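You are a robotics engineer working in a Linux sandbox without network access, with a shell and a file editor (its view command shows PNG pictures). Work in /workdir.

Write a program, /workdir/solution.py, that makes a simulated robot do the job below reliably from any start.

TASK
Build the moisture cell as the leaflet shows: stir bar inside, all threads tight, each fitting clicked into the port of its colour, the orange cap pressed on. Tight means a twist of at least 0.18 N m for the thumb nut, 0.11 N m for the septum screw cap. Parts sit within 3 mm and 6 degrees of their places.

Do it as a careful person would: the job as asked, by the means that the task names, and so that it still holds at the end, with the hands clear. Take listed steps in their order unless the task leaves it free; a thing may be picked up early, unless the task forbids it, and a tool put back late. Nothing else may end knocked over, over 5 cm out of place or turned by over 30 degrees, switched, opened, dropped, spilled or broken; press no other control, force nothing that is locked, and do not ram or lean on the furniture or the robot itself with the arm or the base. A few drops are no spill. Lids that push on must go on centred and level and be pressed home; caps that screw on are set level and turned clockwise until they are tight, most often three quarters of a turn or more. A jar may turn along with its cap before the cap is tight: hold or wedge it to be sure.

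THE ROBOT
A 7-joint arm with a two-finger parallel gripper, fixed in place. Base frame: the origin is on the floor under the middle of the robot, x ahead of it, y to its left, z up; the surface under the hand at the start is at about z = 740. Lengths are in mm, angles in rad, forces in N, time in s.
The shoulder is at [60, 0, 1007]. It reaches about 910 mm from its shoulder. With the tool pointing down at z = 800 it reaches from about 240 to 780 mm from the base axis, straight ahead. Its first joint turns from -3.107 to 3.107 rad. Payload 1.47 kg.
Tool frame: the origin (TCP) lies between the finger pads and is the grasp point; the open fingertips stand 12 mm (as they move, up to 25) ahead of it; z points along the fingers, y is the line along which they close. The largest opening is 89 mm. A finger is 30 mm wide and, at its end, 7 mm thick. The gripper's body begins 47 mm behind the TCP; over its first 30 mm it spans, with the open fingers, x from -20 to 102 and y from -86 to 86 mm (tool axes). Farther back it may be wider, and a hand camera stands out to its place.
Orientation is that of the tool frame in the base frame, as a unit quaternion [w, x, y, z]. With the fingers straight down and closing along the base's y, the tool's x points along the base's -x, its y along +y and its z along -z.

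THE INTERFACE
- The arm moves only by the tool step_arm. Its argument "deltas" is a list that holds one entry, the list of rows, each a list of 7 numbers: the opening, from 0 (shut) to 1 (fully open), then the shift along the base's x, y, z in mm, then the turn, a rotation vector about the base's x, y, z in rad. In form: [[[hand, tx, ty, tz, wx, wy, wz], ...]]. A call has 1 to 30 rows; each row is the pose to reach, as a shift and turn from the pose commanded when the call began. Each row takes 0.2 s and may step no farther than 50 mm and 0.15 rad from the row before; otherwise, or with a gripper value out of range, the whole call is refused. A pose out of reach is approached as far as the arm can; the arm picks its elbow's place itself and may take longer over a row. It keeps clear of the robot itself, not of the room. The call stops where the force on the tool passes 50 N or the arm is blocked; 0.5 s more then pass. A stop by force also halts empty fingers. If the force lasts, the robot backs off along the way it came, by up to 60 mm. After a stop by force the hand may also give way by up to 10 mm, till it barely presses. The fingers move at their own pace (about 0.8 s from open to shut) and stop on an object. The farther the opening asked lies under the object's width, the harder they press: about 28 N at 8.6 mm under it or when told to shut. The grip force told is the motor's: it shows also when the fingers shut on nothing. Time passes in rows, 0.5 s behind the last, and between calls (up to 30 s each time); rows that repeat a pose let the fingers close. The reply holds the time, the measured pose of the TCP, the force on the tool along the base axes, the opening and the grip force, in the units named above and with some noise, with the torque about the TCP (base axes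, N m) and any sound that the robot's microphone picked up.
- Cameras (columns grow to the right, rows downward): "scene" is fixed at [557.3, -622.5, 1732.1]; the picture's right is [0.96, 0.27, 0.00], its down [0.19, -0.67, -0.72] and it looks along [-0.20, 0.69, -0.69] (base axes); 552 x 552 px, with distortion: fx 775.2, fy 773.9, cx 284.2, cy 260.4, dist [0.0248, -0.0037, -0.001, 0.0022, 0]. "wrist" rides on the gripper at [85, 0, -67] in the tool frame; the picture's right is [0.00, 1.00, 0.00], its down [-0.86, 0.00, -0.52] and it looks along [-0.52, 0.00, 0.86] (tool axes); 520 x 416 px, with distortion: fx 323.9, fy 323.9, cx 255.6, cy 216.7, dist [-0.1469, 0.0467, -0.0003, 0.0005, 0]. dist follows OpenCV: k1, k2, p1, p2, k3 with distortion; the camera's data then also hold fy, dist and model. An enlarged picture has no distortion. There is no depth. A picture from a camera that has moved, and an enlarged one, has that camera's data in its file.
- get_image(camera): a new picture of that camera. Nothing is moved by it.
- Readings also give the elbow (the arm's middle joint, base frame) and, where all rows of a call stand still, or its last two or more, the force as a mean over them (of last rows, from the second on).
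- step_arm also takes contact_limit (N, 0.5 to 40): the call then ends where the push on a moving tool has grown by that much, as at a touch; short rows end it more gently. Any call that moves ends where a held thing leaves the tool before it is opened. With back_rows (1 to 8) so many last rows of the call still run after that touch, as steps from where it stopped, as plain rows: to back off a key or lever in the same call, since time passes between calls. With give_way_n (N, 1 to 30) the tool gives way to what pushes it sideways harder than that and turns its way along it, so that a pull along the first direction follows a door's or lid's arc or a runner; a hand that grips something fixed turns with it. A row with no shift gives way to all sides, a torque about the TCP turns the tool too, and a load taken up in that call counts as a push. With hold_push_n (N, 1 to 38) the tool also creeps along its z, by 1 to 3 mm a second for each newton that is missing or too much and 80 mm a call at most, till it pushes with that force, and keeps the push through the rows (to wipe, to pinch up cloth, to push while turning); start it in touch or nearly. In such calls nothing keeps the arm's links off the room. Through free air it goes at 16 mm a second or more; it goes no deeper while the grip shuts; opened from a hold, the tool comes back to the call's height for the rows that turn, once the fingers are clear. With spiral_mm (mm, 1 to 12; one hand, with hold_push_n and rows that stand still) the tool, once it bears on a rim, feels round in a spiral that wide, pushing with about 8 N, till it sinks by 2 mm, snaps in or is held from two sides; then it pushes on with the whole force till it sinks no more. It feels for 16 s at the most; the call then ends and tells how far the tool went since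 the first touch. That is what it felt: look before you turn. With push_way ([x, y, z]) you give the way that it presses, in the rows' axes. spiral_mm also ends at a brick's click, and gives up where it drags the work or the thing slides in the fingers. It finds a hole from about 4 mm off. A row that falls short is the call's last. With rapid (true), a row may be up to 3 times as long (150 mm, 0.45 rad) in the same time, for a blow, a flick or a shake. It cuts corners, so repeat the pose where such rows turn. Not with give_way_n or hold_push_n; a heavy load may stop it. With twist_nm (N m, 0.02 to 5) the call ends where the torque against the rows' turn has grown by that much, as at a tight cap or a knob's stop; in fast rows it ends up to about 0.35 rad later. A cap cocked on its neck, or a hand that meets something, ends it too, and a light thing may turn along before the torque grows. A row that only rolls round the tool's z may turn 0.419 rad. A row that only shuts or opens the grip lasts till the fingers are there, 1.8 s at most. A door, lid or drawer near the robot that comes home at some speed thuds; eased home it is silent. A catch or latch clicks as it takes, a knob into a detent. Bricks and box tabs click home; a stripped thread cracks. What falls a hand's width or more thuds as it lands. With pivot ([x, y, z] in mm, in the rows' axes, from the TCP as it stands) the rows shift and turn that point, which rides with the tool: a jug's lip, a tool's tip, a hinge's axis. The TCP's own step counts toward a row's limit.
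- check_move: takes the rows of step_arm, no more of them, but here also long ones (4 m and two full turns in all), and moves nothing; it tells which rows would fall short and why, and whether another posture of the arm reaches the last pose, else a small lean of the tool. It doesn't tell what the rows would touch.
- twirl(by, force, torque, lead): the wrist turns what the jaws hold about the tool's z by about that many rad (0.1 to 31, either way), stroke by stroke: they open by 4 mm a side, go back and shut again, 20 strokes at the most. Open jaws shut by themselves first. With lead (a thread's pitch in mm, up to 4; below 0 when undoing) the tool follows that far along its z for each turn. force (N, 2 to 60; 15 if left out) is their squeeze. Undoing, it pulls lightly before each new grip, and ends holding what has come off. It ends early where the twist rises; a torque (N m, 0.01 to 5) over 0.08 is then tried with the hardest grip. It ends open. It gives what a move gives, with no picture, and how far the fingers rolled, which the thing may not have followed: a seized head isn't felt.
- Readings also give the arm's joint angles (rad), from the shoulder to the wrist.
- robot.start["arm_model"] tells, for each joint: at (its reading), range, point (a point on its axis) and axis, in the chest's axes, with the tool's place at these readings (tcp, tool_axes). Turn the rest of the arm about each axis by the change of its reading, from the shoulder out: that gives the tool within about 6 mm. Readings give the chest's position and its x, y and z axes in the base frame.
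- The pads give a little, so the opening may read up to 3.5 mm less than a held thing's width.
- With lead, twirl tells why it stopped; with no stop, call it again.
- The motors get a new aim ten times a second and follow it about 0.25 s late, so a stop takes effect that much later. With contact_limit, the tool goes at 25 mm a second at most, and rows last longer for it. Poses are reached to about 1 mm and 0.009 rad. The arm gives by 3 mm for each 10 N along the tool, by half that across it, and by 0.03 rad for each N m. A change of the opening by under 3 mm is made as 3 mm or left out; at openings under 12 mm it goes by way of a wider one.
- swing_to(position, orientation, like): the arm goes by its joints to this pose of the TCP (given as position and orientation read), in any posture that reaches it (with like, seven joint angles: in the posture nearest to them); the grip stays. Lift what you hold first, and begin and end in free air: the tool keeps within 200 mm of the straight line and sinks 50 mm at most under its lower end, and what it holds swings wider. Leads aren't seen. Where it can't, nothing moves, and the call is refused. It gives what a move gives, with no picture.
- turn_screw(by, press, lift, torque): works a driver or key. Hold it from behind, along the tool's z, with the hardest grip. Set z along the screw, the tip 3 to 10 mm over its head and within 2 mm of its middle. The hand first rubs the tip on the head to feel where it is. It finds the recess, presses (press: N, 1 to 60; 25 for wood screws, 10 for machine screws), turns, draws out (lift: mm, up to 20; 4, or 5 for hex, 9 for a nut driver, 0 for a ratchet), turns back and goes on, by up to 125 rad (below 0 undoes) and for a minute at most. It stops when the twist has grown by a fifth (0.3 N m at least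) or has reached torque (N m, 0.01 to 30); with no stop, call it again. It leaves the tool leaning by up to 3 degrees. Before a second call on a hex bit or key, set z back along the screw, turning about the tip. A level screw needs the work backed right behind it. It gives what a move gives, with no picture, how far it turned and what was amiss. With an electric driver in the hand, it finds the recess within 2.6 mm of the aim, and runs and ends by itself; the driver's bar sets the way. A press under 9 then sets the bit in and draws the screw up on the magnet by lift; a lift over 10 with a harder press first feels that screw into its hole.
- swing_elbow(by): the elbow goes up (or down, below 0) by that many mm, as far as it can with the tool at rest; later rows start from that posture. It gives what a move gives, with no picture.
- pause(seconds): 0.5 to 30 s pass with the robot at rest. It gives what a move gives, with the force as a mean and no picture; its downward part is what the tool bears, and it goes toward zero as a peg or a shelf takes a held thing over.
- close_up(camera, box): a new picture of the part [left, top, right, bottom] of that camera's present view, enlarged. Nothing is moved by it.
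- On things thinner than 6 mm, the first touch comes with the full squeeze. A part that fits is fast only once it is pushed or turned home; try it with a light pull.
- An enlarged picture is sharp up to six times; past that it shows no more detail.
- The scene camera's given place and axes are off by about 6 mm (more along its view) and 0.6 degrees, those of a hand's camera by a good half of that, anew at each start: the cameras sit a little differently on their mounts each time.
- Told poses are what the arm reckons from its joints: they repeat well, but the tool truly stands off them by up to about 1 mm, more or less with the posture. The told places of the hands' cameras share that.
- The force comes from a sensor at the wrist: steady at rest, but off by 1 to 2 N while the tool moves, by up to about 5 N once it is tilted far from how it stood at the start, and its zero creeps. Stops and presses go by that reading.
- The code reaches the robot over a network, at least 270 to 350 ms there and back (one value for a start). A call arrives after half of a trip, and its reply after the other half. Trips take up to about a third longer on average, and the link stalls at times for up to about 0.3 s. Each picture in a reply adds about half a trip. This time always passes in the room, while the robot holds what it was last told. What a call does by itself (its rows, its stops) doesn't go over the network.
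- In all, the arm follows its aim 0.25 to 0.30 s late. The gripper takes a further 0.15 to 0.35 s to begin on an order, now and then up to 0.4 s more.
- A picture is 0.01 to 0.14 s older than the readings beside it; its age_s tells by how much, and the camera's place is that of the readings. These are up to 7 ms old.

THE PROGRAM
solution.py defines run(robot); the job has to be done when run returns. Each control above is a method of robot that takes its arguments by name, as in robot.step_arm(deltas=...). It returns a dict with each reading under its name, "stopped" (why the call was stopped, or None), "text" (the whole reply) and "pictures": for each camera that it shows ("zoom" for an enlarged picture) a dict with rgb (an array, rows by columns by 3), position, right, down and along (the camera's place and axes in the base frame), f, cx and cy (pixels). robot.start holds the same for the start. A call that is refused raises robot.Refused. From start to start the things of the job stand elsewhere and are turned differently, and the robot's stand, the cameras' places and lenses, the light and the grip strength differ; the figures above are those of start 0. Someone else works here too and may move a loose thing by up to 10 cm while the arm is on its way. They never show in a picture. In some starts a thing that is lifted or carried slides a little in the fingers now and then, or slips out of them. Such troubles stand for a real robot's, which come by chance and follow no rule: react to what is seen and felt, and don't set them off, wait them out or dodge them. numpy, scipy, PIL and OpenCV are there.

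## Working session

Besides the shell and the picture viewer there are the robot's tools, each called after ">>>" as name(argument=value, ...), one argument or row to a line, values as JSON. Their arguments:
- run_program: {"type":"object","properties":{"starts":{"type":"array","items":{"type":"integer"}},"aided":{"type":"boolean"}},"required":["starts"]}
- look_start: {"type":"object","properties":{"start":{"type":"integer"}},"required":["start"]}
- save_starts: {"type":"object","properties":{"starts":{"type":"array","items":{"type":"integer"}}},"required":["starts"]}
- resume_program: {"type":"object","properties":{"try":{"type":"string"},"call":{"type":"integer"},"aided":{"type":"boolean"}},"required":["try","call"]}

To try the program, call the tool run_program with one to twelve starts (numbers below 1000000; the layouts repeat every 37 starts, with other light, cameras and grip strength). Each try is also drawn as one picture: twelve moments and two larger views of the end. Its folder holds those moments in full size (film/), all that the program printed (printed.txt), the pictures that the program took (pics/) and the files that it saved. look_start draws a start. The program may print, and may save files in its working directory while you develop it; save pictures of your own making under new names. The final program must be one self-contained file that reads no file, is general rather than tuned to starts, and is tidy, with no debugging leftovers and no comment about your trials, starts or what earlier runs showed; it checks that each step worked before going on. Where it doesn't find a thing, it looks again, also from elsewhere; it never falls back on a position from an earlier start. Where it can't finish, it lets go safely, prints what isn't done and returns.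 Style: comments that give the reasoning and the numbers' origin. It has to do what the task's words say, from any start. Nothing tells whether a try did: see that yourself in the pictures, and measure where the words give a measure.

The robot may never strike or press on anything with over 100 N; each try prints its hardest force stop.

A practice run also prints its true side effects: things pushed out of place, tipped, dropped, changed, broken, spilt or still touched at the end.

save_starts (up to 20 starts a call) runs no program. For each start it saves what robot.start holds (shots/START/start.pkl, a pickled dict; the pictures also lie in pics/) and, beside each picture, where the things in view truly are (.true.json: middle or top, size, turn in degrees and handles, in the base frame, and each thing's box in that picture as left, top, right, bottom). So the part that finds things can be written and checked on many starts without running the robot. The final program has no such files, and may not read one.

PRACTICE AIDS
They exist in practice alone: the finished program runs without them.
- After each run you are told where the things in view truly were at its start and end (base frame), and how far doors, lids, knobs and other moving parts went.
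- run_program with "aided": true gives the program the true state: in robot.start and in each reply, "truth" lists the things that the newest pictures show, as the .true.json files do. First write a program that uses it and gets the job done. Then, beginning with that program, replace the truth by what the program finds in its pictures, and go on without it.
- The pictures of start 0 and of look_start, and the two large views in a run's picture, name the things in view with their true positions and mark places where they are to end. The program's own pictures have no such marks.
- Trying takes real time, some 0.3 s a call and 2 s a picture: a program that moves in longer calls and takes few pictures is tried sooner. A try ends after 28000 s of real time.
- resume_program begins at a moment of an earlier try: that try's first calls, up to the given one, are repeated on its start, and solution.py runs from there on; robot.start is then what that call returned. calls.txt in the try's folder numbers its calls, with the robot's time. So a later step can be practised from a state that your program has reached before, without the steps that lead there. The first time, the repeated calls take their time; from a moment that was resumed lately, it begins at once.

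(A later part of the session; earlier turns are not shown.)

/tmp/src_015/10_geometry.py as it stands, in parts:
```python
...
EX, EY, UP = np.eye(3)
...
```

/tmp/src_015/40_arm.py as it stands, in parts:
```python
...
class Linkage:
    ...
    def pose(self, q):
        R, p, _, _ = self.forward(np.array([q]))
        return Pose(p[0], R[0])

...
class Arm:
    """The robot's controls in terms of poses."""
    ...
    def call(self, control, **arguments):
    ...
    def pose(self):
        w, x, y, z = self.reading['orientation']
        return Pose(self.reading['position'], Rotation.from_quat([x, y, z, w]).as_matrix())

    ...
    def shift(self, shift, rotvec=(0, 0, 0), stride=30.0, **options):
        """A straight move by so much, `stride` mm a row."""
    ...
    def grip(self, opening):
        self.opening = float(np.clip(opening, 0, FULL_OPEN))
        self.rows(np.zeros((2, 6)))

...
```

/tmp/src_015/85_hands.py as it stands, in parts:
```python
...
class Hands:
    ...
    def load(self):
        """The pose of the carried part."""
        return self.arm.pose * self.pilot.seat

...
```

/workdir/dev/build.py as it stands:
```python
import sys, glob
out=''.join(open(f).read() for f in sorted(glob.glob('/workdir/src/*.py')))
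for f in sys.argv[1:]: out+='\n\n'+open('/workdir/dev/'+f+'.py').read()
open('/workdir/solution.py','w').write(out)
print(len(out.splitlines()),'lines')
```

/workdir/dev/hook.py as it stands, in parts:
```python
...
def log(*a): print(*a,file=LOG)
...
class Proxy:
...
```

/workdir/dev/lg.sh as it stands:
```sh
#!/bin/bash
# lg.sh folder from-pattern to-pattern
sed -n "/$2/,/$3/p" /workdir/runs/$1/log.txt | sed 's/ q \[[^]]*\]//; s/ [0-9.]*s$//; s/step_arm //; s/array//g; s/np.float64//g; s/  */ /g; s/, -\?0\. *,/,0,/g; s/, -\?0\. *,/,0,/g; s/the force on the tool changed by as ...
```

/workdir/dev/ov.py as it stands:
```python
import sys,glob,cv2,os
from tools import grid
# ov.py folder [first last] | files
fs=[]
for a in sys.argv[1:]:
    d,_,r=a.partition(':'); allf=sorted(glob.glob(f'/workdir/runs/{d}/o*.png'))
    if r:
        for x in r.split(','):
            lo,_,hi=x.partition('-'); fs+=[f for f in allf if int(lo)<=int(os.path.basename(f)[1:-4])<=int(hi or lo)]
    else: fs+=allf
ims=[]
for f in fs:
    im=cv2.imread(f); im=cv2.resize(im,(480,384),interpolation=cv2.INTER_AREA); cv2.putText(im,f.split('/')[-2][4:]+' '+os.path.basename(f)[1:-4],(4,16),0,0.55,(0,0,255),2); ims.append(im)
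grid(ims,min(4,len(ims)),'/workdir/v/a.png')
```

```bash
cd /workdir; dev/lg.sh 015_start12 "DONE seal" "TROUBLE the lid" | cut -c1-220 | head -130; python - <<'EOF'
import pickle,glob
for d,lo,hi in(('015_start12',26,200),('015_start16',80,101)):
  last={}
  for f in sorted(glob.glob(f'/workdir/runs/{d}/p[0-9]*.pkl')):
    n=int(f[-7:-4])
    if not lo<=n<=hi: continue
    P=pickle.load(open(f,'rb'))
    for t in P['truth'] or []:
        if t['name'] in('seal ring','septum'):
            v=(t['centre'],t['tilt'])
            if last.get(t['name'])!=v: print(d,n,t['name'],v)
            last[t['name']]=v
EOF
```

```text
# DONE seal ring
# park septum
130 (2, ([0.33,0,0,0,0,0, 0. ]), {}) t 247.6 p [479.8, 394.5, 912.3] F [0.06, -0.09, 0.11] T [0.03, -0.01, 0.01] w 29.2 0.0
131 swing_to {} t 249.2 p [480.1, 394.7, 982.2] F [0.0, -0.4, 0.3] T [0.07, 0.0, 0.01] w 29.2 0.0 dq 0.01
132 swing_to {} t 251.7 p [454.9, 463.3, 917.5] F [0.1, -0.2, 0.5] T [0.05, 0.01, 0.01] w 29.2 0.0 dq 0.01
133 swing_to {} t 254.2 p [521.8, 475.0, 934.9] F [-0.2, -0.4, 0.0] T [0.07, -0.03, 0.01] w 29.2 0.1 dq 0.05
134 swing_to {} t 255.5 p [521.9, 475.7, 865.0] F [0.1, -0.1, 0.1] T [0.04, 0.01, 0.01] w 29.2 0.0 dq 0.04
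135 close_up None
# inspect septum [1.58 1.97 0. ] 0.56 0.04
136 (2, ([1.,0,0,0,0,0, 0.]), {}) t 258.4 p [521.6, 475.5, 864.5] F [0.12, -0.13, 0.29] T [0.03, 0.01, 0.01] w 88.7 0.2
137 (1, ([ 1.,0,0, 15.,0,0, 0.]), {}) t 259.5 p [521.4, 475.3, 879.3] F [0.2, -0.1, 0.4] T [0.02, 0.01, 0.0] w 88.7 0.0
138 swing_to {} t 261.2 p [522.4, 474.8, 949.7] F [0.5, -0.2, 0.6] T [0.03, 0.06, 0.01] w 88.7 0.1 dq 0.02
139 swing_to {} t 263.9 p [420.1, 533.3, 931.5] F [-0.2, -0.5, 0.0] T [0.09, -0.03, 0.01] w 88.7 0.1 dq 0.01
140 swing_to {} t 266.5 p [491.5, 440.6, 1013.5] F [0.0, 0.2, 0.7] T [-0.06, 0.04, -0.01] w 88.7 0.0 dq 0.03
141 get_image None
# find septum 0.76
142 (2, ([0.33,0,0,0,0,0, 0. ]), {}) t 271.4 p [491.5, 440.8, 1013.3] F [-0.06, -0.03, 0.55] T [-0.02, 0.02, -0.01] w 28.7 0.0
143 swing_to {} t 273.4 p [521.6, 477.0, 849.4] F [0.2, -0.3, 0.1] T [0.05, 0.03, 0.01] w 28.7 0.0 dq 0.04
144 close_up None
# inspect septum [ 0.13 -1.41 0. ] 0.88 0.74
# drag [540.88 460.77 767.3 ] [-0.14 -0.14 -0.98] [-35.36 35.36 0. ]
145 (2, ([0.,0,0,0,0,0, 0.]), {}) t 284.1 p [521.6, 477.0, 849.5] F [0.14, -0.14, 0.35] T [0.04, 0.01, 0.01] w 0.0 23.1
146 swing_to {} t 285.9 p [504.7, 426.4, 957.6] F [-0.5, -0.2, 0.6] T [0.05, -0.07, 0.01] w 0.0 22.5 dq 0.03
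147 swing_to {} t 287.2 p [505.0, 425.9, 887.4] F [-0.1, 0.0, 0.3] T [0.02, -0.02, 0.0] w 0.0 23.0 dq 0.03
148 (4, ([ 0. , 35.88, 34.87, -75.1 ,0,0, -0. ]), {}) t 289.1 p [540.5, 460.6, 811.6] F [0.2, -0.2, 0.1] T [0.05, 0.02, -0.01] w 0.0 22.4
149 (9, ([ 0. ,0,0, -44.3,0,0, 0. ]), {'cl': 4.0}) t 291.7 p [540.6, 460.6, 767.9] F [0.2, -0.1, 0.3] T [0.03, 0.02, 0.0] w 0.0 22.6
150 (10, ([ 0. , -35.36, 35.36,0,0,0, 0. ]), {'cl': 6}) t 294.6 p [505.2, 496.7, 768.1] F [-0.4, -0.3, 0.0] T [0.05, -0.06, 0.01] w 0.0 22.9
151 (1, ([ 0. , 2.12, -2.12,0,0,0, 0. ]), {}) t 295.7 p [507.5, 494.7, 768.1] F [-0.3, 0.0, 0.3] T [0.01, -0.06, 0.01] w 0.0 22.4
152 (2, ([ 0.,0,0, 60.,0,0, 0.]), {}) t 297.0 p [506.8, 494.3, 827.1] F [0.1, -0.1, -0.2] T [0.02, 0.02, 0.0] w 0.0 22.9
153 (2, ([1.,0,0,0,0,0, 0.]), {}) t 299.3 p [506.9, 494.4, 827.6] F [0.04, -0.3, 0.14] T [0.07, 0.01, -0.01] w 88.7 0.1
154 swing_to {} t 301.3 p [524.5, 500.7, 931.5] F [0.0, -0.1, 0.5] T [0.01, 0.01, 0.0] w 88.7 0.0 dq 0.04
155 swing_to {} t 303.1 p [492.0, 440.2, 1012.7] F [-0.1, 0.2, 0.4] T [-0.05, 0.02, -0.01] w 88.7 0.1 dq 0.07
156 get_image None
# find septum 0.54
157 (2, ([0.33,0,0,0,0,0, 0. ]), {}) t 306.1 p [491.9, 440.3, 1013.1] F [0.14, 0.15, 0.43] T [-0.06, 0.04, 0.0] w 28.4 0.0
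158 swing_to {} t 308.7 p [485.9, 502.4, 834.6] F [0.2, 0.2, 0.1] T [-0.01, 0.03, 0.0] w 28.4 0.0 dq 0.04
159 close_up None
# inspect septum [-1.32 1.82 0. ] 0.26 0.44
160 (2, ([ 0.33, -1.34, 1.25, -30.09,0,0, -0.01]), {}) t 310.5 p [484.7, 503.1, 804.2] F [0.3, -0.2, 0.4] T [0.03, 0.03, 0.0] w 28.4 0.0
161 (6, ([ 0.33,0,0, -29.69,0,0, 0. ]), {'cl': 4.0}) t 312.6 p [484.6, 502.9, 774.8] F [0.0, 0.0, 0.5] T [0.01, 0.0, 0.01] w 28.4 0.1
162 (1, ([ 0.33, -0.02, 0.38,0,0,0, 0. ]), {}) t 313.7 p [484.6, 503.0, 775.2] F [0.0, 0.1, 0.4] T [-0.01, 0.0, 0.01] w 28.4 0.0
163 (2, ([0.,0,0,0,0,0, 0.]), {}) t 315.8 p [485.5, 505.4, 778.9] F [0.09, 0.17, 2.98] T [-0.01, -0.01, 0.01] w 0.0 22.1
164 (2, ([0.33,0,0,0,0,0, 0. ]), {}) t 318.1 p [485.4, 505.3, 778.9] F [-0.04, 0.01, 0.5] T [-0.01, -0.01, 0.01] w 28.7 0.0
# TROUBLE the fingers did not close on the septum
# park septum
165 (2, ([0.33,0,0,0,0,0, 0. ]), {}) t 319.6 p [485.5, 505.3, 779.0] F [-0.06, -0.01, 0.28] T [0.0, -0.01, 0.0] w 28.7 0.0
166 (2, ([ 0.33,0,0, 45. ,0,0, 0. ]), {}) t 320.9 p [484.4, 503.6, 819.5] F [0.1, -0.2, 0.0] T [0.04, 0.02, 0.0] w 28.7 0.1
167 swing_to {} t 322.0 p [484.5, 503.9, 819.6] F [0.2, -0.1, 0.2] T [0.02, 0.02, 0.0] w 28.7 0.0 dq 0.05
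168 close_up None
# inspect septum [10.76 6.5 0. ] 0.15 0.43
169 (2, ([0.33,0,0,0,0,0, 0. ]), {}) t 324.1 p [484.5, 503.9, 819.7] F [0.13, -0.15, 0.14] T [0.02, 0.04, 0.0] w 28.7 0.1
170 swing_to {} t 326.7 p [495.0, 510.2, 834.4] F [0.2, -0.2, 0.1] T [0.04, 0.02, 0.01] w 28.7 0.2 dq 0.01
171 close_up None
# inspect septum [4.84 1.13 0. ] 0.3 0.27
172 (2, ([0.33,0,0,0,0,0, 0. ]), {}) t 328.7 p [495.0, 510.3, 834.6] F [0.18, -0.18, 0.12] T [0.04, 0.01, 0.01] w 28.7 0.0
173 swing_to {} t 329.9 p [500.6, 511.9, 835.0] F [0.3, -0.2, 0.4] T [0.04, 0.03, 0.01] w 28.7 0.0 dq 0.01
174 close_up None
# inspect septum [0.01 0.18 0. ] 0.32 0.27
175 (2, ([ 0.33, -0.44, -0.44, -30.49,0,0, -0. ]), {}) t 331.7 p [499.7, 510.4, 804.0] F [0.2, 0.0, 0.6] T [0.01, 0.04, 0.01] w 28.7 0.0
176 (1, ([0.33, 0.27, 0.52, 0.25,0,0, 0. ]), {}) t 332.8 p [500.4, 512.1, 804.1] F [0.3, -0.1, 0.5] T [0.02, 0.05, 0.0] w 28.7 0.1
177 (6, ([ 0.33,0,0, -29.59,0,0, 0. ]), {'cl': 4.0}) t 334.9 p [500.0, 511.6, 774.3] F [0.2, -0.1, 0.6] T [0.02, 0.02, 0.01] w 28.7 0.0
178 (2, ([0.,0,0,0,0,0, 0.]), {}) t 336.8 p [500.6, 511.9, 776.5] F [0.25, -0.24, 2.19] T [0.0, -0.02, 0.0] w 9.2 28.1
179 (2, ([0.33,0,0,0,0,0, 0. ]), {}) t 338.4 p [499.7, 511.7, 774.7] F [0.1, -0.09, 1.04] T [0.0, 0.03, 0.01] w 29.2 0.1
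# plan lid ((2.0), (1.2765009446330382e-10), ([ 0.,0, -1.]), ([ 0. ,0, 19.8]))
180 (2, ([0.34,0,0,0,0,0, 0. ]), {}) t 339.8 p [499.7, 511.7, 774.6] F [0.07, -0.01, 0.47] T [0.03, 0.0, 0.0] w 29.2 0.3
181 (2, ([ 0.34,0,0, 45. ,0,0, 0. ]), {}) t 341.1 p [500.1, 511.3, 819.2] F [0.2, -0.4, 0.4] T [0.06, 0.04, 0.0] w 29.2 0.0
182 swing_to {} t 343.6 p [499.7, 510.0, 888.1] F [0.3, -0.2, 0.1] T [0.04, 0.04, 0.0] w 29.2 0.0 dq 0.01
183 swing_to {} t 346.4 p [463.9, 412.1, 961.6] F [0.3, -0.2, 0.3] T [0.04, 0.04, 0.0] w 29.2 0.1 dq 0.01
184 swing_to {} t 348.4 p [395.2, 297.6, 984.3] F [0.4, 0.1, 0.3] T [-0.01, 0.05, 0.0] w 29.2 0.0 dq 0.07
185 swing_to {} t 349.9 p [395.4, 297.7, 843.7] F [0.2, 0.1, 0.0] T [-0.01, 0.02, 0.01] w 29.2 0.0 dq 0.05
186 close_up None
# inspect lid [ 0.4 -0.93 0. ] 0.77 0.78
187 (1, ([ 0.34, 0.31, -0.53, -29.38, 0.01,0, 0. ]), {}) t 351.7 p [395.9, 297.8, 815.6] F [0.3, 0.0, 0.4] T [0.01, 0.03, 0.0] w 29.2 0.0
188 (1, ([ 0.34, -0.17, -0.81, -1.28,0,0, 0. ]), {}) t 352.8 p [395.4, 296.7, 813.8] F [-0.1, 0.4, 0.3] T [-0.05, -0.03, 0.0] w 29.2 0.1
189 (6, ([ 0.34,0,0, -29.48,0,0, 0. ]), {'cl': 4.0}) t 354.9 p [395.6, 297.2, 784.4] F [0.2, 0.2, 0.6] T [-0.02, 0.03, 0.01] w 29.2 0.0
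190 (2, ([0.,0,0,0,0,0, 0.]), {}) t 356.6 p [395.6, 297.1, 784.3] F [0.17, 0.09, 0.67] T [0.0, 0.03, 0.01] w 16.0 28.3
191 close_up None
# in hand [-0.08 0.12 -0.7 ] [0. 0. 0.] 0.81
192 (2, ([ 0.,0,0, 45.,0,0, 0.]), {}) t 358.9 p [395.3, 296.7, 829.2] F [-0.2, -0.1, -1.3] T [0.01, -0.03, 0.0] w 16.0 27.8
193 swing_to {} t 360.4 p [394.6, 296.7, 899.5] F [-0.1, 0.0, -1.3] T [0.01, -0.02, 0.0] w 16.0 27.8 dq 0.01
194 swing_to {} t 362.4 p [514.8, 373.1, 1013.7] F [0.0, 0.1, -1.3] T [-0.02, 0.0, 0.0] w 16.0 27.7 dq 0.04
195 swing_to {} t 363.7 p [514.7, 373.2, 943.6] F [0.4, 0.0, -1.3] T [0.0, 0.07, 0.01] w 16.0 28.2 dq 0.04
196 (1, ([ 0. , 0.01, 0.21, -14.8 ,0, 0.01, 0. ]), {}) t 364.8 p [514.9, 374.0, 928.9] F [0.5, -0.5, -0.9] T [0.08, 0.07, 0.01] w 16.0 27.6
197 close_up None
# in hand [-0.12 0.08 -0.65] [0. 0. 0.] 0.77
198 (1, ([ 0. , 0.03, -0.62, -12.75,0,0, 0. ]), {}) t 366.9 p [515.1, 373.5, 916.5] F [0.0, -0.2, -1.2] T [0.03, -0.01, 0.01] w 16.0 27.8
199 (10, ([ 0. ,0,0, -24.85,0,0, 0. ]), {'cl': 4.0}) t 368.5 p [515.0, 373.3, 911.2] F [0.5, -0.8, -1.4] T [0.04, 0.0, -0.01] w 16.0 28.1 stopped in row 4: LIMIT; the commanded pose now lies on the row's line, as far alo
# touch 17.55 [ 0.5 -0.6 -0.2 0.01 0.01 -0.02]
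200 (2, ([ 0. , -0.74, -1.62, -5.76, -0.01, 0.01, -0. ]), {}) t 369.8 p [514.6, 371.9, 909.3] F [1.7, 0.5, 2.7] T [0.16, -0.04, 0.08] w 16.0 27.9
201 (1, ([ 0. ,0, -0.52, -3.21,0,0, 0. ]), {}) t 370.9 p [515.6, 370.7, 906.3] F [2.3, -0.9, 3.9] T [0.12, -0.06, 0.03] w 16.0 27.8
202 (1, ([ 0. , 1.08, -1.63, -2.21,0,0, -0. ]), {}) t 372.0 p [515.8, 369.9, 904.8] F [0.8, -0.6, 4.9] T [0.16, -0.07, 0.02] w 16.0 27.5
203 (1, ([ 0. , 0.28, -0.77, -1.51,0,0, -0. ]), {}) t 373.1 p [515.9, 369.9, 904.7] F [-0.4, -0.7, 6.8] T [0.15, -0.07, -0.02] w 16.0 27.8
# pushed 10.05 [-0.4 -0.5 8. 0.12 -0.06 -0.03] False
204 (2, ([ 0. , 1.65, 1.12, 7.4 , 0.01, -0.01, -0. ]), {}) t 374.5 p [517.0, 370.2, 906.0] F [-0.3, 0.3, -1.3] T [0.0, 0.02, 0.0] w 16.0 27.3
205 (2, ([0.,0,0,0,0,0, 0.]), {'hold_push_n': 8, 'spiral_mm': 3, 'push_way': [0, 0, -1]}) t 392.2 p [516.5, 369.0, 903.5] F [-3.41, 0.15, 6.55] T [0.24, 0.14, 0.01] w 16.0 28.0 the tool went since the first touch: [-0.5,
206 (2, ([ 0. , -0.68, 2.68, 6.56, 0.01,0, 0. ]), {}) t 393.5 p [516.3, 368.8, 903.6] F [-0.1, 0.8, -0.9] T [0.05, 0.07, 0.04] w 16.0 28.1
# spiral 9.96 [-0.1 1. 0.3 0.02 0.08 0.03] False
207 (5, ([ 0. ,0,0, -11.96,0,0, 0. ]), {'cl': 4.0}) t 394.9 p [516.6, 369.1, 903.5] F [-0.2, 0.1, 0.4] T [0.03, 0.03, 0.01] w 16.0 28.4 stopped in row 3: LIMIT; the commanded pose now lies on the row's line, as far along
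# touch 9.87 [-0.2 0.3 1.6 0. 0.04 0. ]
208 (2, ([ 0. , -1.5 , -0.72, -5.63, -0.01, 0.01, 0. ]), {}) t 396.3 p [516.4, 369.0, 903.5] F [0.3, 0.0, 6.3] T [0.16, -0.03, 0.02] w 16.0 27.8
# pushed 8.87 [ 0.3 0.2 7.5 0.13 -0.02 0.01] False
209 (2, ([ 0. , 1.73, 1.38, 7.19, 0.01, -0.01, 0. ]), {}) t 397.6 p [516.8, 369.5, 904.7] F [-0.2, -0.2, -1.5] T [0.01, -0.02, -0.01] w 16.0 27.3
210 (3, ([ 0. ,0,0, 11.44,0,0, 0. ]), {'cl': 6}) t 399.1 p [517.0, 369.7, 917.2] F [0.0, 0.3, -1.2] T [-0.04, 0.0, 0.0] w 16.0 27.8
211 (1, ([ 0.,0,0, 30.,0,0, 0.]), {}) t 400.2 p [516.5, 369.3, 946.3] F [0.0, -0.1, -1.6] T [0.01, -0.01, 0.0] w 16.0 28.1
212 swing_to {} t 401.4 p [515.2, 373.9, 943.2] F [0.1, -0.3, -1.4] T [0.06, 0.0, 0.01] w 16.0 28.2 dq 0.03
213 (1, ([ 0. , -0.27, -0.52, -15.05,0,0, -0. ]), {}) t 402.5 p [514.9, 373.2, 928.3] F [0.0, 0.1, -1.2] T [-0.01, -0.01, 0.0] w 16.0 27.9
214 close_up None
# in hand [-2.23 -0.54 2.49] [ 0.02 -0.1 0.05] 0.26
215 (1, ([ 0. , 0.03, 0.18, -12.15,0,0, -0. ]), {}) t 404.6 p [515.1, 373.4, 916.2] F [0.3, 0.1, -0.1] T [0.01, -0.04, 0.02] w 16.0 27.8
216 (10, ([ 0. ,0,0, -24.55,0,0, 0. ]), {'cl': 4.0}) t 406.1 p [515.1, 373.7, 913.7] F [0.1, 0.2, 0.7] T [-0.03, -0.05, 0.03] w 15.6 27.4 stopped in row 4: LIMIT; the commanded pose now lies on the row's line, as far alo
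# touch 20.05 [-0.2 0.1 0.8 -0.04 -0.01 0.01]
217 (2, ([0.,0,0,0,0,0, 0.]), {'hold_push_n': 8, 'spiral_mm': 3, 'push_way': [0, 0, -1]}) t 423.6 p [515.1, 374.2, 911.4] F [-0.44, -0.5, 6.59] T [0.02, -0.11, -0.1] w 16.0 27.9 the tool went since the first touch: [-0.3
218 (2, ([ 0. , 1.22, 0.78, 6.08, 0.01, -0.01, -0. ]), {}) t 424.9 p [514.4, 375.4, 911.4] F [0.1, -0.9, 1.0] T [0.03, -0.05, -0.01] w 16.0 28.1
# spiral 17.76 [-0.2 -1. 1.1 0.02 -0.01 -0.03] False
219 (8, ([ 0. ,0,0, -19.76,0,0, 0. ]), {'cl': 4.0}) t 426.3 p [514.2, 376.1, 911.5] F [0.1, -0.5, 1.1] T [0.06, -0.01, 0.0] w 16.0 28.0 stopped in row 3: LIMIT; the commanded pose now lies on the row's line, as far along
# touch 17.86 [-0.2 -0.6 1.2 0.05 0.03 -0.02]
220 (2, ([ 0. , -1.14, -1.35, -5.73,0, 0.01, -0. ]), {}) t 427.6 p [513.9, 375.6, 911.4] F [-0.7, 0.0, 7.0] T [0.15, -0.01, 0.0] w 16.0 28.1
# pushed 16.76 [-1. -0.1 7.1 0.14 0.03 -0.02] False
221 (2, ([ 0. , 0.85, 1.46, 6.5 , 0.01, -0.01, 0. ]), {}) t 428.9 p [513.3, 375.8, 911.7] F [0.1, -0.2, -1.0] T [0.01, -0.01, 0.0] w 16.0 27.7
222 (1, ([0. ,0,0, 4.44,0,0, 0. ]), {'cl': 6}) t 430.0 p [513.4, 376.4, 916.3] F [0.1, 0.0, -1.3] T [0.0, 0.0, 0.0] w 16.0 27.7
223 (1, ([ 0.,0,0, 30.,0,0, 0.]), {}) t 431.3 p [513.9, 376.2, 946.5] F [0.1, -0.3, -1.0] T [0.04, 0.0, -0.01] w 16.0 28.2
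224 swing_to {} t 432.4 p [515.1, 374.0, 943.4] F [0.0, 0.0, -1.0] T [0.0, -0.01, 0.0] w 16.0 27.6 dq 0.02
225 (1, ([ 0. , -0.17, -0.62, -15.25,0,0, 0. ]), {}) t 433.5 p [514.6, 373.4, 927.6] F [0.0, -0.2, -1.3] T [0.03, 0.0, 0.0] w 16.0 27.4
226 close_up None
# in hand [ 1.22 -1.05 2.04] [0.03 0.02 0.06] 0.22
227 (1, ([ 0. , 0.33, -0.02, -11.45,0,0, -0.01]), {}) t 435.6 p [515.0, 372.6, 916.8] F [0.2, 0.0, -1.1] T [0.01, 0.02, 0.0] w 16.0 28.0
228 (1, ([ 0. , -0.07, 0.53, -0.33,0,0, 0. ]), {}) t 436.6 p [514.6, 373.6, 916.2] F [0.2, -0.1, -1.2] T [0.01, 0.02, 0.0] w 16.0 27.8
229 (10, ([ 0. ,0,0, -24.55,0,0, 0. ]), {'cl': 4.0}) t 438.4 p [515.2, 374.1, 911.7] F [0.2, -0.2, 0.6] T [0.08, 0.02, 0.01] w 16.0 27.8 stopped in row 5: LIMIT; the commanded pose now lies on the row's line, as far alon
# touch 18.05 [ 0. -0.1 1.8 0.07 0. 0.01]
230 (2, ([ 0. , -1.16, -1. , -5.53,0, 0.01, 0. ]), {}) t 439.6 p [514.9, 373.5, 911.8] F [-0.4, 0.0, 7.0] T [0.06, -0.12, -0.01] w 16.0 27.6
015_start12 31 seal ring ([519.0, 703.0, 746.0], 0)
015_start12 31 septum ([517.0, 470.0, 748.0], 0)
015_start12 98 seal ring ([517.0, 698.0, 747.0], 1)
015_start12 103 seal ring ([105.0, 592.0, 771.0], 1)
015_start12 113 seal ring ([103.0, 597.0, 746.0], 0)
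015_start12 119 seal ring ([103.0, 596.0, 746.0], 0)
015_start12 124 seal ring ([515.0, 373.0, 869.0], 0)
015_start12 129 seal ring ([515.0, 374.0, 844.0], 0)
015_start12 156 seal ring ([495.0, 419.0, 822.0], 93)
015_start12 156 septum ([487.0, 500.0, 747.0], 90)
015_start12 168 septum ([499.0, 508.0, 747.0], 90)
015_start12 186 septum ([500.0, 508.0, 747.0], 66)
015_start16 81 seal ring ([88.0, 700.0, 746.0], 1)
015_start16 81 septum ([371.0, 557.0, 748.0], 0)
015_start16 86 seal ring ([445.0, 444.0, 868.0], 1)
015_start16 95 seal ring ([448.0, 447.0, 890.0], 1)
015_start16 98 seal ring ([525.0, 416.0, 770.0], 32)
```

```bash
cd /workdir; grep -n "left the tool\|slipped\|thud\|TROUBLE" runs/01[1-5]*/log.txt | grep -v "was not found\|can not get\|does not go in" | sed 's/ q \[[^]]*\]//' | cut -c1-250; cd dev; python ov.py 015_start16:81,86,95,98
```

```text
runs/012_start0/log.txt:361:# TROUBLE the drying tube stands 4 mm over its seat
runs/012_start0/log.txt:405:# TROUBLE the drying tube stands 4 mm over its seat
runs/012_start0/log.txt:448:# TROUBLE the drying tube stands 4 mm over its seat
runs/012_start0/log.txt:488:# TROUBLE the drying tube stands 4 mm over its seat
runs/012_start0/log.txt:556:# TROUBLE the drying tube is not at its place
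runs/012_start10/log.txt:420:# TROUBLE the sieve cartridge is not at its place
runs/012_start4/log.txt:263:# TROUBLE swing_to was refused: it found no way there; nothing moved
runs/012_start4/log.txt:287:# TROUBLE swing_to was refused: it found no way there; nothing moved
runs/012_start4/log.txt:439:# TROUBLE the sieve cartridge is not at its place
runs/014_start0/log.txt:98:# TROUBLE the fingers did not close on the seal ring
runs/014_start0/log.txt:431:# TROUBLE the orange cap stands 4 mm over its seat
runs/014_start10/log.txt:275:# TROUBLE the sieve cartridge is not at its place
runs/014_start10/log.txt:383:# TROUBLE the orange cap stands 4 mm over its seat
runs/014_start2/log.txt:407:# TROUBLE the orange cap stands 4 mm over its seat
runs/014_start3/log.txt:97:# TROUBLE the fingers did not close on the seal ring
runs/014_start3/log.txt:341:# TROUBLE the orange cap stands 4 mm over its seat
runs/014_start4/log.txt:96:59 swing_to {} t 118.7 p [166.3, 671.8, 801.3] F [0.0, -0.3, -0.1] T [0.04, -0.01, 0.0] w 0.0 22.7 dq 0.76 stopped: the held thing left the tool; the commanded pose is now the measured one 2.9s
runs/014_start4/log.txt:97:# TROUBLE the arm was stopped on its way
runs/014_start4/log.txt:287:# TROUBLE the sieve cartridge is not at its place
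runs/014_start4/log.txt:393:# TROUBLE the orange cap stands 4 mm over its seat
runs/014_start7/log.txt:290:# TROUBLE the sieve cartridge stands 3 mm over its seat
runs/014_start7/log.txt:380:# TROUBLE the orange cap stands 4 mm over its seat
runs/015_start1/log.txt:277:182 swing_to {} t 517.1 p [510.3, -188.5, 859.0] F [0.4, 2.9, 2.3] T [-0.28, -0.01, -0.04] w 15.7 0.1 dq 0.74 stopped: the held thing left the tool; the commanded pose is now the measured one 6.2s
runs/015_start1/log.txt:278:# TROUBLE the arm was stopped on its way
runs/015_start12/log.txt:67:# TROUBLE the fingers met something on their way to the septum
runs/015_start12/log.txt:235:# TROUBLE the fingers did not close on the septum
runs/015_start15/log.txt:57:34 step_arm (1, array([ 0.83,  0.  ,  0.  , 30.  ,  0.  ,  0.  ,  0.  ]), {}) t 77.3 p [341.3, 595.5, 830.1] F [-0.1, -0.4, -0.1] T [0.05, -0.01, 0.0] w 74.1 0.0 stopped in row 1: the held thing left the tool; the commande
runs/015_start15/log.txt:58:# TROUBLE the hand met something on its way up
runs/015_start15/log.txt:59:35 step_arm (2, array([0.83, 0.  , 0.  , 0.  , 0.  , 0.  , 0.  ]), {}) t 78.2 p [341.3, 595.6, 830.0] F [-0.12, -0.41, 0.07] T [0.06, -0.01, 0.0] w 74.1 0.0 stopped in row 1: the held thing left the tool; the commanded pos
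runs/015_start16/log.txt:154:# TROUBLE the seal ring is not at its place
runs/015_start17/log.txt:56:# TROUBLE the fingers did not close on the glass cell
runs/015_start17/log.txt:537:356 step_arm (2, array([ 0.,  0.,  0., 60.,  0.,  0.,  0.]), {}) t 978.2 p [635.7, 146.3, 830.0] F [-0.6, 0.6, 0.4] T [-0.07, -0.1, 0.05] w 0.0 22.7 stopped in row 2: the held thing left the tool; the commanded pose is no
runs/015_start17/log.txt:538:# TROUBLE the hand met something on its way up
```

View /workdir/v/a.png

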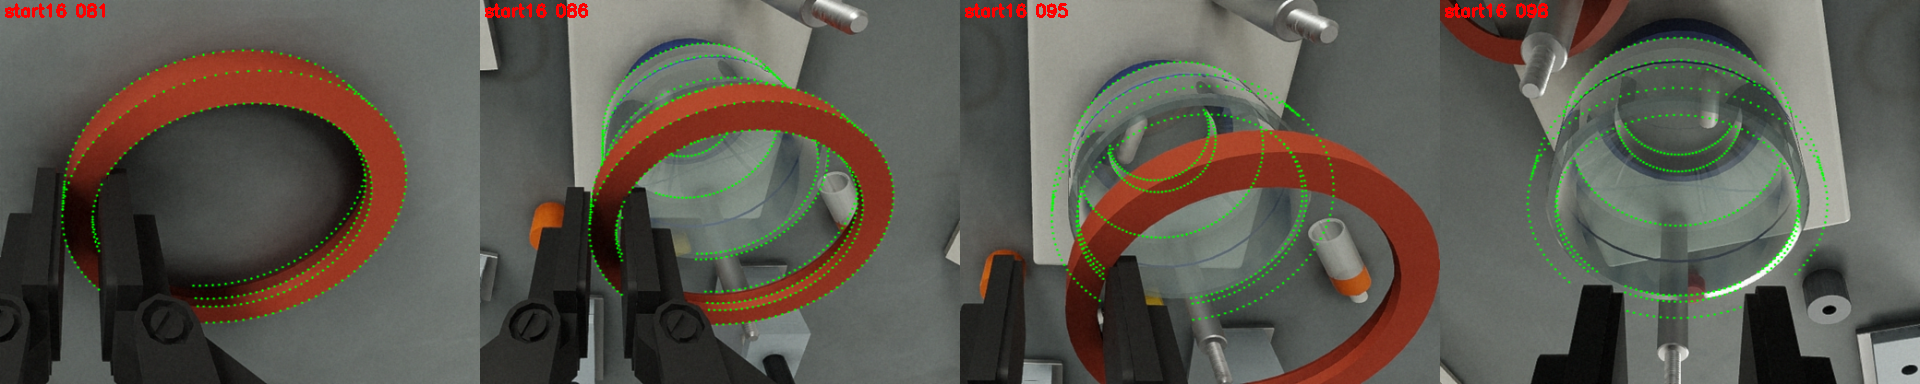

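```bash
cd /workdir; for d in runs/01[0-5]*; do echo -n "$d "; awk '/# plan seal ring/{f=1} /DONE seal/{f=0} f&&/# in hand/{match(prev2,/ w [0-9.]+/); printf "%s", substr(prev2,RSTART,RLENGTH)} {prev2=prev; prev=$0}' $d/log.txt; echo; done; dev/lg.sh 015_start12 "STATE 00" "plan glass" | cut -c1-220; cd dev; python ov.py 015_start12:31-46,135,144,159
```

```text
runs/010_start0 
runs/010_start10 
runs/010_start4 
runs/010_start9 
runs/011_start0 
runs/011_start10 
runs/012_start0  w 10.9 w 10.9 w 10.9 w 10.9 w 11.2
runs/012_start10  w 11.2
runs/012_start3  w 10.8
runs/012_start4  w 10.8
runs/013_start0 
runs/014_start0  w 11.6 w 11.6
runs/014_start10  w 11.2 w 11.2
runs/014_start2  w 11.1 w 11.1
runs/014_start3  w 9.2 w 9.2 w 11.2 w 11.2
runs/014_start4  w 10.8 w 10.8 w 10.8
runs/014_start7  w 11.0 w 11.0
runs/015_start1  w 11.5 w 11.2
runs/015_start11  w 10.8 w 10.8
runs/015_start12  w 8.3 w 8.3 w 11.2 w 11.2
runs/015_start13  w 10.8 w 10.8
runs/015_start14  w 11.2 w 11.2
runs/015_start15 
runs/015_start16  w 10.8 w 10.8
runs/015_start17  w 11.1 w 11.1
runs/015_start5  w 10.8 w 10.8
runs/015_start6  w 11.3 w 11.3
runs/015_start8  w 11.5 w 11.5
runs/015_start9  w 11.6 w 11.2
=== STATE 00 call 26
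# park septum
27 (2, ([0.28,0,0,0,0,0, 0. ]), {}) t 70.0 p [509.2, 378.4, 932.8] F [0.31, -0.4, 0.29] T [0.07, 0.04, 0.0] w 24.5 0.0
28 swing_to {} t 74.2 p [520.0, 412.5, 938.0] F [0.1, -0.3, 0.3] T [0.05, 0.02, 0.0] w 24.5 0.0 dq 0.06
29 swing_to {} t 78.2 p [517.8, 472.0, 1005.1] F [-0.1, -0.3, 0.2] T [0.03, -0.01, 0.0] w 24.5 0.2 dq 0.05
30 swing_to {} t 79.7 p [518.5, 471.9, 865.5] F [-0.1, -0.1, 0.0] T [0.01, 0.0, 0.0] w 24.5 0.1 dq 0.01
31 close_up None
# inspect septum [0.74 0.17 0. ] 0.91 0.04
32 (2, ([1.,0,0,0,0,0, 0.]), {}) t 82.3 p [518.2, 472.3, 865.7] F [0.0, -0.26, 0.24] T [0.04, 0.02, 0.01] w 88.7 0.1
33 swing_to {} t 86.6 p [491.3, 441.7, 1083.4] F [-0.4, 0.0, 0.8] T [-0.04, 0.0, -0.02] w 88.7 0.0 dq 0.07
34 swing_to {} t 87.9 p [492.3, 440.8, 1012.1] F [-0.5, -0.3, 0.1] T [0.02, -0.03, -0.01] w 88.7 0.0 dq 0.06
35 get_image None
# find septum 0.75
36 (2, ([0.33,0,0,0,0,0, 0. ]), {}) t 92.7 p [491.9, 441.0, 1012.8] F [-0.2, -0.22, 0.25] T [0.01, -0.01, 0.01] w 29.2 0.0
37 swing_to {} t 94.7 p [522.5, 476.5, 849.4] F [0.2, -0.1, 0.2] T [0.02, 0.03, 0.01] w 29.2 0.1 dq 0.03
38 close_up None
# inspect septum [-0.55 -0.94 0. ] 0.89 0.74
39 (1, ([ 0.33, -0.39, -1.05, -29.89,0,0, 0. ]), {}) t 97.1 p [522.9, 476.4, 821.0] F [0.3, -0.2, 0.2] T [0.03, 0.05, 0.01] w 29.2 0.0
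40 (1, ([ 0.33, -0.83, -0.97, -1.49,0,0, 0. ]), {}) t 99.0 p [521.7, 474.3, 818.0] F [-0.1, -0.5, 0.7] T [0.09, -0.02, 0.0] w 29.2 0.0
41 (1, ([0.33, 0.39, 1.19, 1.51,0,0, 0. ]), {}) t 100.1 p [521.9, 475.8, 820.2] F [0.4, -0.3, 0.4] T [0.04, 0.06, 0.0] w 29.2 0.1
42 (10, ([ 0.33,0,0, -45.69,0,0, 0. ]), {'cl': 4.0}) t 102.9 p [522.1, 475.9, 784.1] F [1.7, 1.2, 0.0] T [-0.07, 0.14, 0.02] w 29.2 0.1 stopped in row 10: LIMIT; the commanded pose now lies on the row's line, as far alon
# TROUBLE the fingers met something on their way to the septum
# park septum
43 (2, ([0.33,0,0,0,0,0, 0. ]), {}) t 106.0 p [522.1, 475.9, 784.0] F [1.23, 0.81, 0.3] T [-0.03, 0.09, 0.01] w 29.2 0.1
44 (2, ([ 0.33,0,0, 45. ,0,0, 0. ]), {}) t 107.4 p [522.1, 475.6, 829.8] F [0.0, -0.3, 0.5] T [0.05, 0.01, 0.01] w 29.2 0.1
45 swing_to {} t 108.5 p [521.9, 475.2, 849.2] F [0.4, -0.6, 0.2] T [0.09, 0.07, 0.01] w 29.2 0.1 dq 0.02
46 close_up None
# inspect septum [-0.54 -0.19 0. ] 0.89 0.74
47 (1, ([ 0.33, -0.33, 0.06, -29.69,0,0, 0. ]), {}) t 111.0 p [521.6, 476.3, 821.1] F [0.2, -0.3, 0.3] T [0.05, 0.03, 0.0] w 29.2 0.1
48 (1, ([ 0.33, -0.09, -1.01, -1.59,0,0, 0. ]), {}) t 112.8 p [521.8, 474.9, 818.4] F [0.1, -0.4, 0.4] T [0.07, 0.02, 0.01] w 29.2 0.1
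49 (9, ([ 0.33,0,0, -43.89,0,0, 0. ]), {'cl': 4.0}) t 115.4 p [521.8, 474.7, 787.7] F [0.4, -0.1, 0.8] T [0.02, 0.06, 0.0] w 29.2 0.1 stopped in row 8: LIMIT; the commanded pose now lies on the row's line, as far along a
# plan glass cell ((0.5385185185185185), (3.0689109088762095e-10), ([ 0.,0, -1.]), ([ 0. ,0, 44.8]))awk: fatal: cannot open file `runs/013_start0/log.txt' for reading: No such file or directory
```

View /workdir/v/a.png

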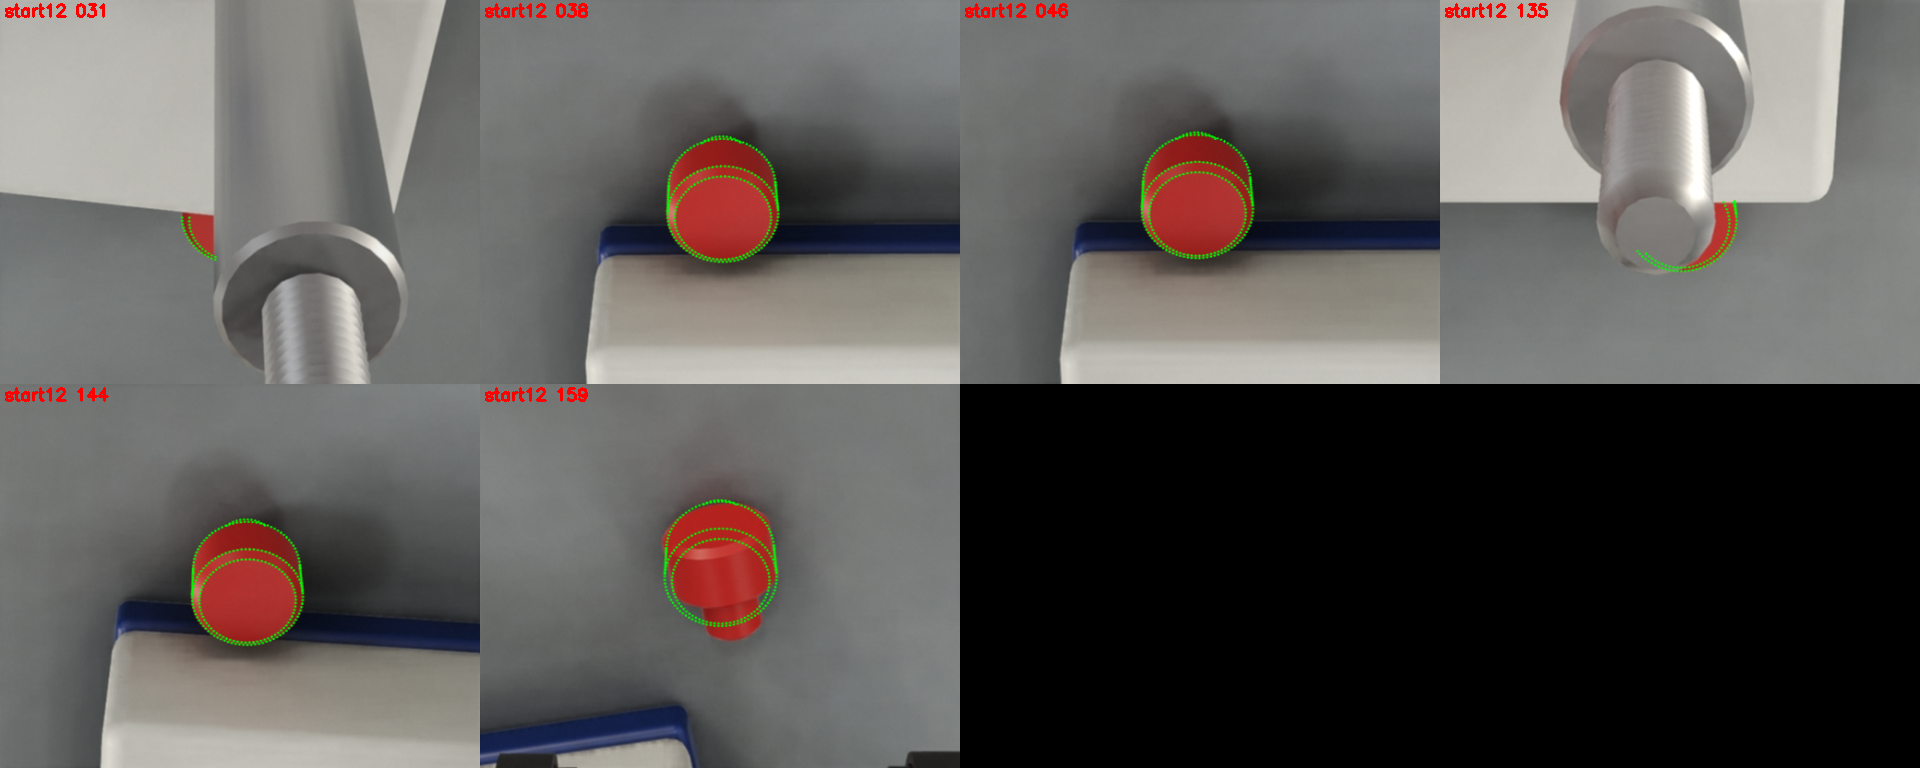

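```bash
cd /workdir; cat > dev/y4.py <<'EOF'
def ring(arm,tag):
    r=arm.call('get_image',camera='wrist')
    t=[t for t in r['truth'] if t['name']=='seal ring']
    log('#',tag,t and (np.array(t[0]['centre']),np.array(t[0]['centre'])-arm.pose.p,t[0]['tilt'],t[0]['yaw']),arm.width)
def run(robot):
    S=pickle.load(open('/workdir/runs/015_start16/state_02.pkl','rb'))
    arm=Arm(Proxy(robot,S['start'])); arm.reading=robot.start; arm.opening=21.6
    arm.grip(21.6); ring(arm,'opened')
    arm.call('pause',seconds=5); ring(arm,'waited')
    arm.shift(UP*5); ring(arm,'up5')
    arm.call('pause',seconds=5); ring(arm,'waited')
    arm.shift(UP*5); ring(arm,'up10')
    arm.call('pause',seconds=5); ring(arm,'waited')
    log('END')
EOF
python dev/build.py hook y4; grep -n "^9[0-3] \|^9[0-3]:" runs/015_start16/calls.txt | cut -c1-200; head -5 runs/015_start16/calls.txt | cut -c1-200
```

```text
2224 lines
90:90 166.8 s step_arm
91:91 168.0 s step_arm
92:92 169.3 s step_arm
93:93 170.9 s step_arm
1 1.6 s step_arm
2 5.9 s swing_to
3 6.2 s get_image
4 7.5 s step_arm
5 10.0 s swing_to
```

>>> resume_program(
  try="015_start16",
  call=92,
  aided=true,
)

```text
start 16: the program ran to its end; ended at 193 s after 12 calls; force stops 0; side effects: none; picture: runs/016_start16/film.png
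truly, at the start (base frame, mm): glass cell middle [176.0, 798.0, 776.0], turned 55.0 degrees; cell stir bar middle [47.0, 551.0, 744.0], turned -55.0 degrees; seal ring middle [87.0, 700.0, 746.0], turned -15.0 degrees; cell lid middle [273.0, 390.0, 754.0], turned 139.0 degrees; septum middle [371.0, 557.0, 748.0], turned 98.0 degrees; sieve cartridge middle [410.0, 153.0, 748.0], turned -59.0 degrees; thumb nut middle [380.0, 249.0, 748.0], turned -28.0 degrees; thumb nut middle [306.0, 729.0, 748.0], turned 143.0 degrees; septum screw cap middle [301.0, 526.0, 750.0], turned -40.0 degrees; platinum electrode middle [639.0, 365.0, 798.0], turned -42.0 degrees; dosing tip middle [713.0, 298.0, 795.0], turned -42.0 degrees; drain tube middle [676.0, 332.0, 795.0], turned -42.0 degrees; port stopper middle [544.0, 344.0, 748.0], turned 160.0 degrees; drying tube middle [609.0, 469.0, 750.0], turned 70.0 degrees; drying tube cap middle [467.0, 306.0, 753.0], turned -54.0 degrees; septum stand middle [200.0, 568.0, 747.0], turned -45.0 degrees
truly, at the end (base frame, mm): glass cell middle [444.0, 444.0, 811.0], turned -83.0 degrees; cell stir bar middle [436.0, 435.0, 783.0], turned -150.0 degrees; seal ring middle [444.0, 444.0, 844.0], turned 3.0 degrees; cell lid middle [273.0, 390.0, 754.0], turned 139.0 degrees; sieve cartridge middle [410.0, 153.0, 748.0], turned -59.0 degrees; thumb nut middle [380.0, 249.0, 748.0], turned -28.0 degrees; septum screw cap middle [301.0, 526.0, 750.0], turned -40.0 degrees; platinum electrode middle [639.0, 365.0, 798.0], turned -42.0 degrees; dosing tip middle [713.0, 298.0, 795.0], turned -42.0 degrees; drain tube middle [676.0, 332.0, 795.0], turned -42.0 degrees; port stopper middle [544.0, 344.0, 748.0], turned 160.0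 degrees; drying tube middle [609.0, 469.0, 750.0], turned 70.0 degrees; drying tube cap middle [467.0, 306.0, 753.0], turned -54.0 degrees; sieve stand middle [453.0, 206.0, 753.0], turned -59.0 degrees; electrode holder stand middle [676.0, 332.0, 772.0], turned -42.0 degrees; septum stand middle [200.0, 568.0, 747.0], turned -45.0 degrees
```

```bash
cd /workdir; cut -c1-230 runs/016_start16/log.txt
```

```text
1 step_arm (2, array([0.24, 0.  , 0.  , 0.  , 0.  , 0.  , 0.  ]), {}) t 170.9 p [414.7, 414.1, 870.4] F [-0.7, -0.54, 0.99] T [0.01, 0.05, 0.0] w 21.6 0.1 9.8s
2 get_image None
# opened (array([446., 446., 844.]), array([ 31.3,  31.9, -26.4]), 1, 1.0) 21.6
3 pause {'seconds': 5} t 177.1 p [414.7, 414.1, 870.4] F [-0.96, -0.83, 0.89] T [0.01, 0.06, 0.01] w 21.6 0.0 27.9s
4 get_image None
# waited (array([446., 446., 844.]), array([ 31.3,  31.9, -26.4]), 1, 1.0) 21.6
5 step_arm (1, array([0.24, 0.  , 0.  , 5.  , 0.  , 0.  , 0.  ]), {}) t 178.6 p [415.4, 413.9, 875.6] F [0.2, 0.1, -0.2] T [-0.03, 0.01, 0.0] w 21.6 0.0 4.2s
6 get_image None
# up5 (array([444., 444., 844.]), array([ 28.6,  30.1, -31.6]), 0, 3.0) 21.6
7 pause {'seconds': 5} t 184.8 p [415.4, 414.0, 875.5] F [0.18, 0.15, -0.2] T [-0.02, 0.01, 0.0] w 21.6 0.1 7.9s
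8 get_image None
# waited (array([444., 444., 844.]), array([ 28.6,  30. , -31.5]), 0, 3.0) 21.6
9 step_arm (1, array([0.24, 0.  , 0.  , 5.  , 0.  , 0.  , 0.  ]), {}) t 186.3 p [415.1, 413.7, 879.9] F [0.0, 0.2, -0.1] T [-0.03, -0.02, -0.01] w 21.6 0.1 1.9s
10 get_image None
# up10 (array([444., 444., 844.]), array([ 28.9,  30.3, -35.9]), 0, 3.0) 21.6
11 pause {'seconds': 5} t 192.5 p [415.1, 413.7, 879.9] F [0.02, 0.17, -0.2] T [-0.03, -0.01, -0.01] w 21.6 0.0 8.0s
12 get_image None
# waited (array([444., 444., 844.]), array([ 28.9,  30.3, -35.9]), 0, 3.0) 21.6
END
```

```bash
cd /workdir; python - <<'EOF'
s=open('dev/y4.py').read()
s=s[:s.index("    arm.grip(21.6)")]+'''    arm.grip(21.6); arm.shift(UP*10,stride=2.5); ring(arm,'up10')
    arm.shift(UP*30); ring(arm,'up40')
    log('END')
'''
open('dev/y4.py','w').write(s)
EOF
python dev/build.py hook y4
```

```text
2220 lines
```

>>> resume_program(
  try="015_start16",
  call=92,
  aided=true,
)

```text
start 16: the program ran to its end; ended at 175 s after 5 calls; force stops 0; side effects: none; picture: runs/017_start16/film.png
truly, at the start (base frame, mm): glass cell middle [176.0, 798.0, 776.0], turned 55.0 degrees; cell stir bar middle [47.0, 551.0, 744.0], turned -55.0 degrees; seal ring middle [87.0, 700.0, 746.0], turned -15.0 degrees; cell lid middle [273.0, 390.0, 754.0], turned 139.0 degrees; septum middle [371.0, 557.0, 748.0], turned 98.0 degrees; sieve cartridge middle [410.0, 153.0, 748.0], turned -59.0 degrees; thumb nut middle [380.0, 249.0, 748.0], turned -28.0 degrees; thumb nut middle [306.0, 729.0, 748.0], turned 143.0 degrees; septum screw cap middle [301.0, 526.0, 750.0], turned -40.0 degrees; platinum electrode middle [639.0, 365.0, 798.0], turned -42.0 degrees; dosing tip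 middle [713.0, 298.0, 795.0], turned -42.0 degrees; drain tube middle [676.0, 332.0, 795.0], turned -42.0 degrees; port stopper middle [544.0, 344.0, 748.0], turned 160.0 degrees; drying tube middle [609.0, 469.0, 750.0], turned 70.0 degrees; drying tube cap middle [467.0, 306.0, 753.0], turned -54.0 degrees; septum stand middle [200.0, 568.0, 747.0], turned -45.0 degrees
truly, at the end (base frame, mm): glass cell middle [444.0, 444.0, 811.0], turned -83.0 degrees; cell stir bar middle [436.0, 435.0, 783.0], turned -150.0 degrees; seal ring middle [444.0, 444.0, 844.0], turned 2.0 degrees; cell lid middle [273.0, 390.0, 754.0], turned 139.0 degrees; sieve cartridge middle [410.0, 153.0, 748.0], turned -59.0 degrees; thumb nut middle [380.0, 249.0, 748.0], turned -28.0 degrees; septum screw cap middle [301.0, 526.0, 750.0], turned -40.0 degrees; platinum electrode middle [639.0, 365.0, 798.0], turned -42.0 degrees; dosing tip middle [713.0, 298.0, 795.0], turned -42.0 degrees; drain tube middle [676.0, 332.0, 795.0], turned -42.0 degrees; port stopper middle [544.0, 344.0, 748.0], turned 160.0 degrees; drying tube middle [609.0, 469.0, 750.0], turned 70.0 degrees; drying tube cap middle [467.0, 306.0, 753.0], turned -54.0 degrees; sieve stand middle [453.0, 206.0, 753.0], turned -59.0 degrees; electrode holder stand middle [676.0, 332.0, 772.0], turned -42.0 degrees; septum stand middle [200.0, 568.0, 747.0], turned -45.0 degrees
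```

```bash
cd /workdir; cut -c1-200 runs/017_start16/log.txt
```

```text
1 step_arm (2, array([0.24, 0.  , 0.  , 0.  , 0.  , 0.  , 0.  ]), {}) t 170.9 p [414.7, 414.1, 870.4] F [-0.7, -0.54, 0.99] T [0.01, 0.05, 0.0] w 21.6 0.1 7.4s
2 step_arm (4, array([ 0.24,  0.  ,  0.  , 10.  ,  0.  ,  0.  ,  0.  ]), {}) t 172.5 p [415.4, 413.8, 880.0] F [0.2, 0.2, -0.1] T [-0.04, 0.01, 0.0] w 21.6 0.0 4.8s
3 get_image None
# up10 (array([444., 444., 844.]), array([ 28.6,  30.2, -36. ]), 0, 2.0) 21.6
4 step_arm (1, array([ 0.24,  0.  ,  0.  , 30.  ,  0.  ,  0.  ,  0.  ]), {}) t 174.0 p [415.4, 413.3, 909.5] F [-0.2, 0.0, 0.4] T [-0.01, -0.05, 0.0] w 21.6 0.1 1.5s
5 get_image None
# up40 (array([444., 444., 844.]), array([ 28.6,  30.7, -65.5]), 0, 2.0) 21.6
END
```

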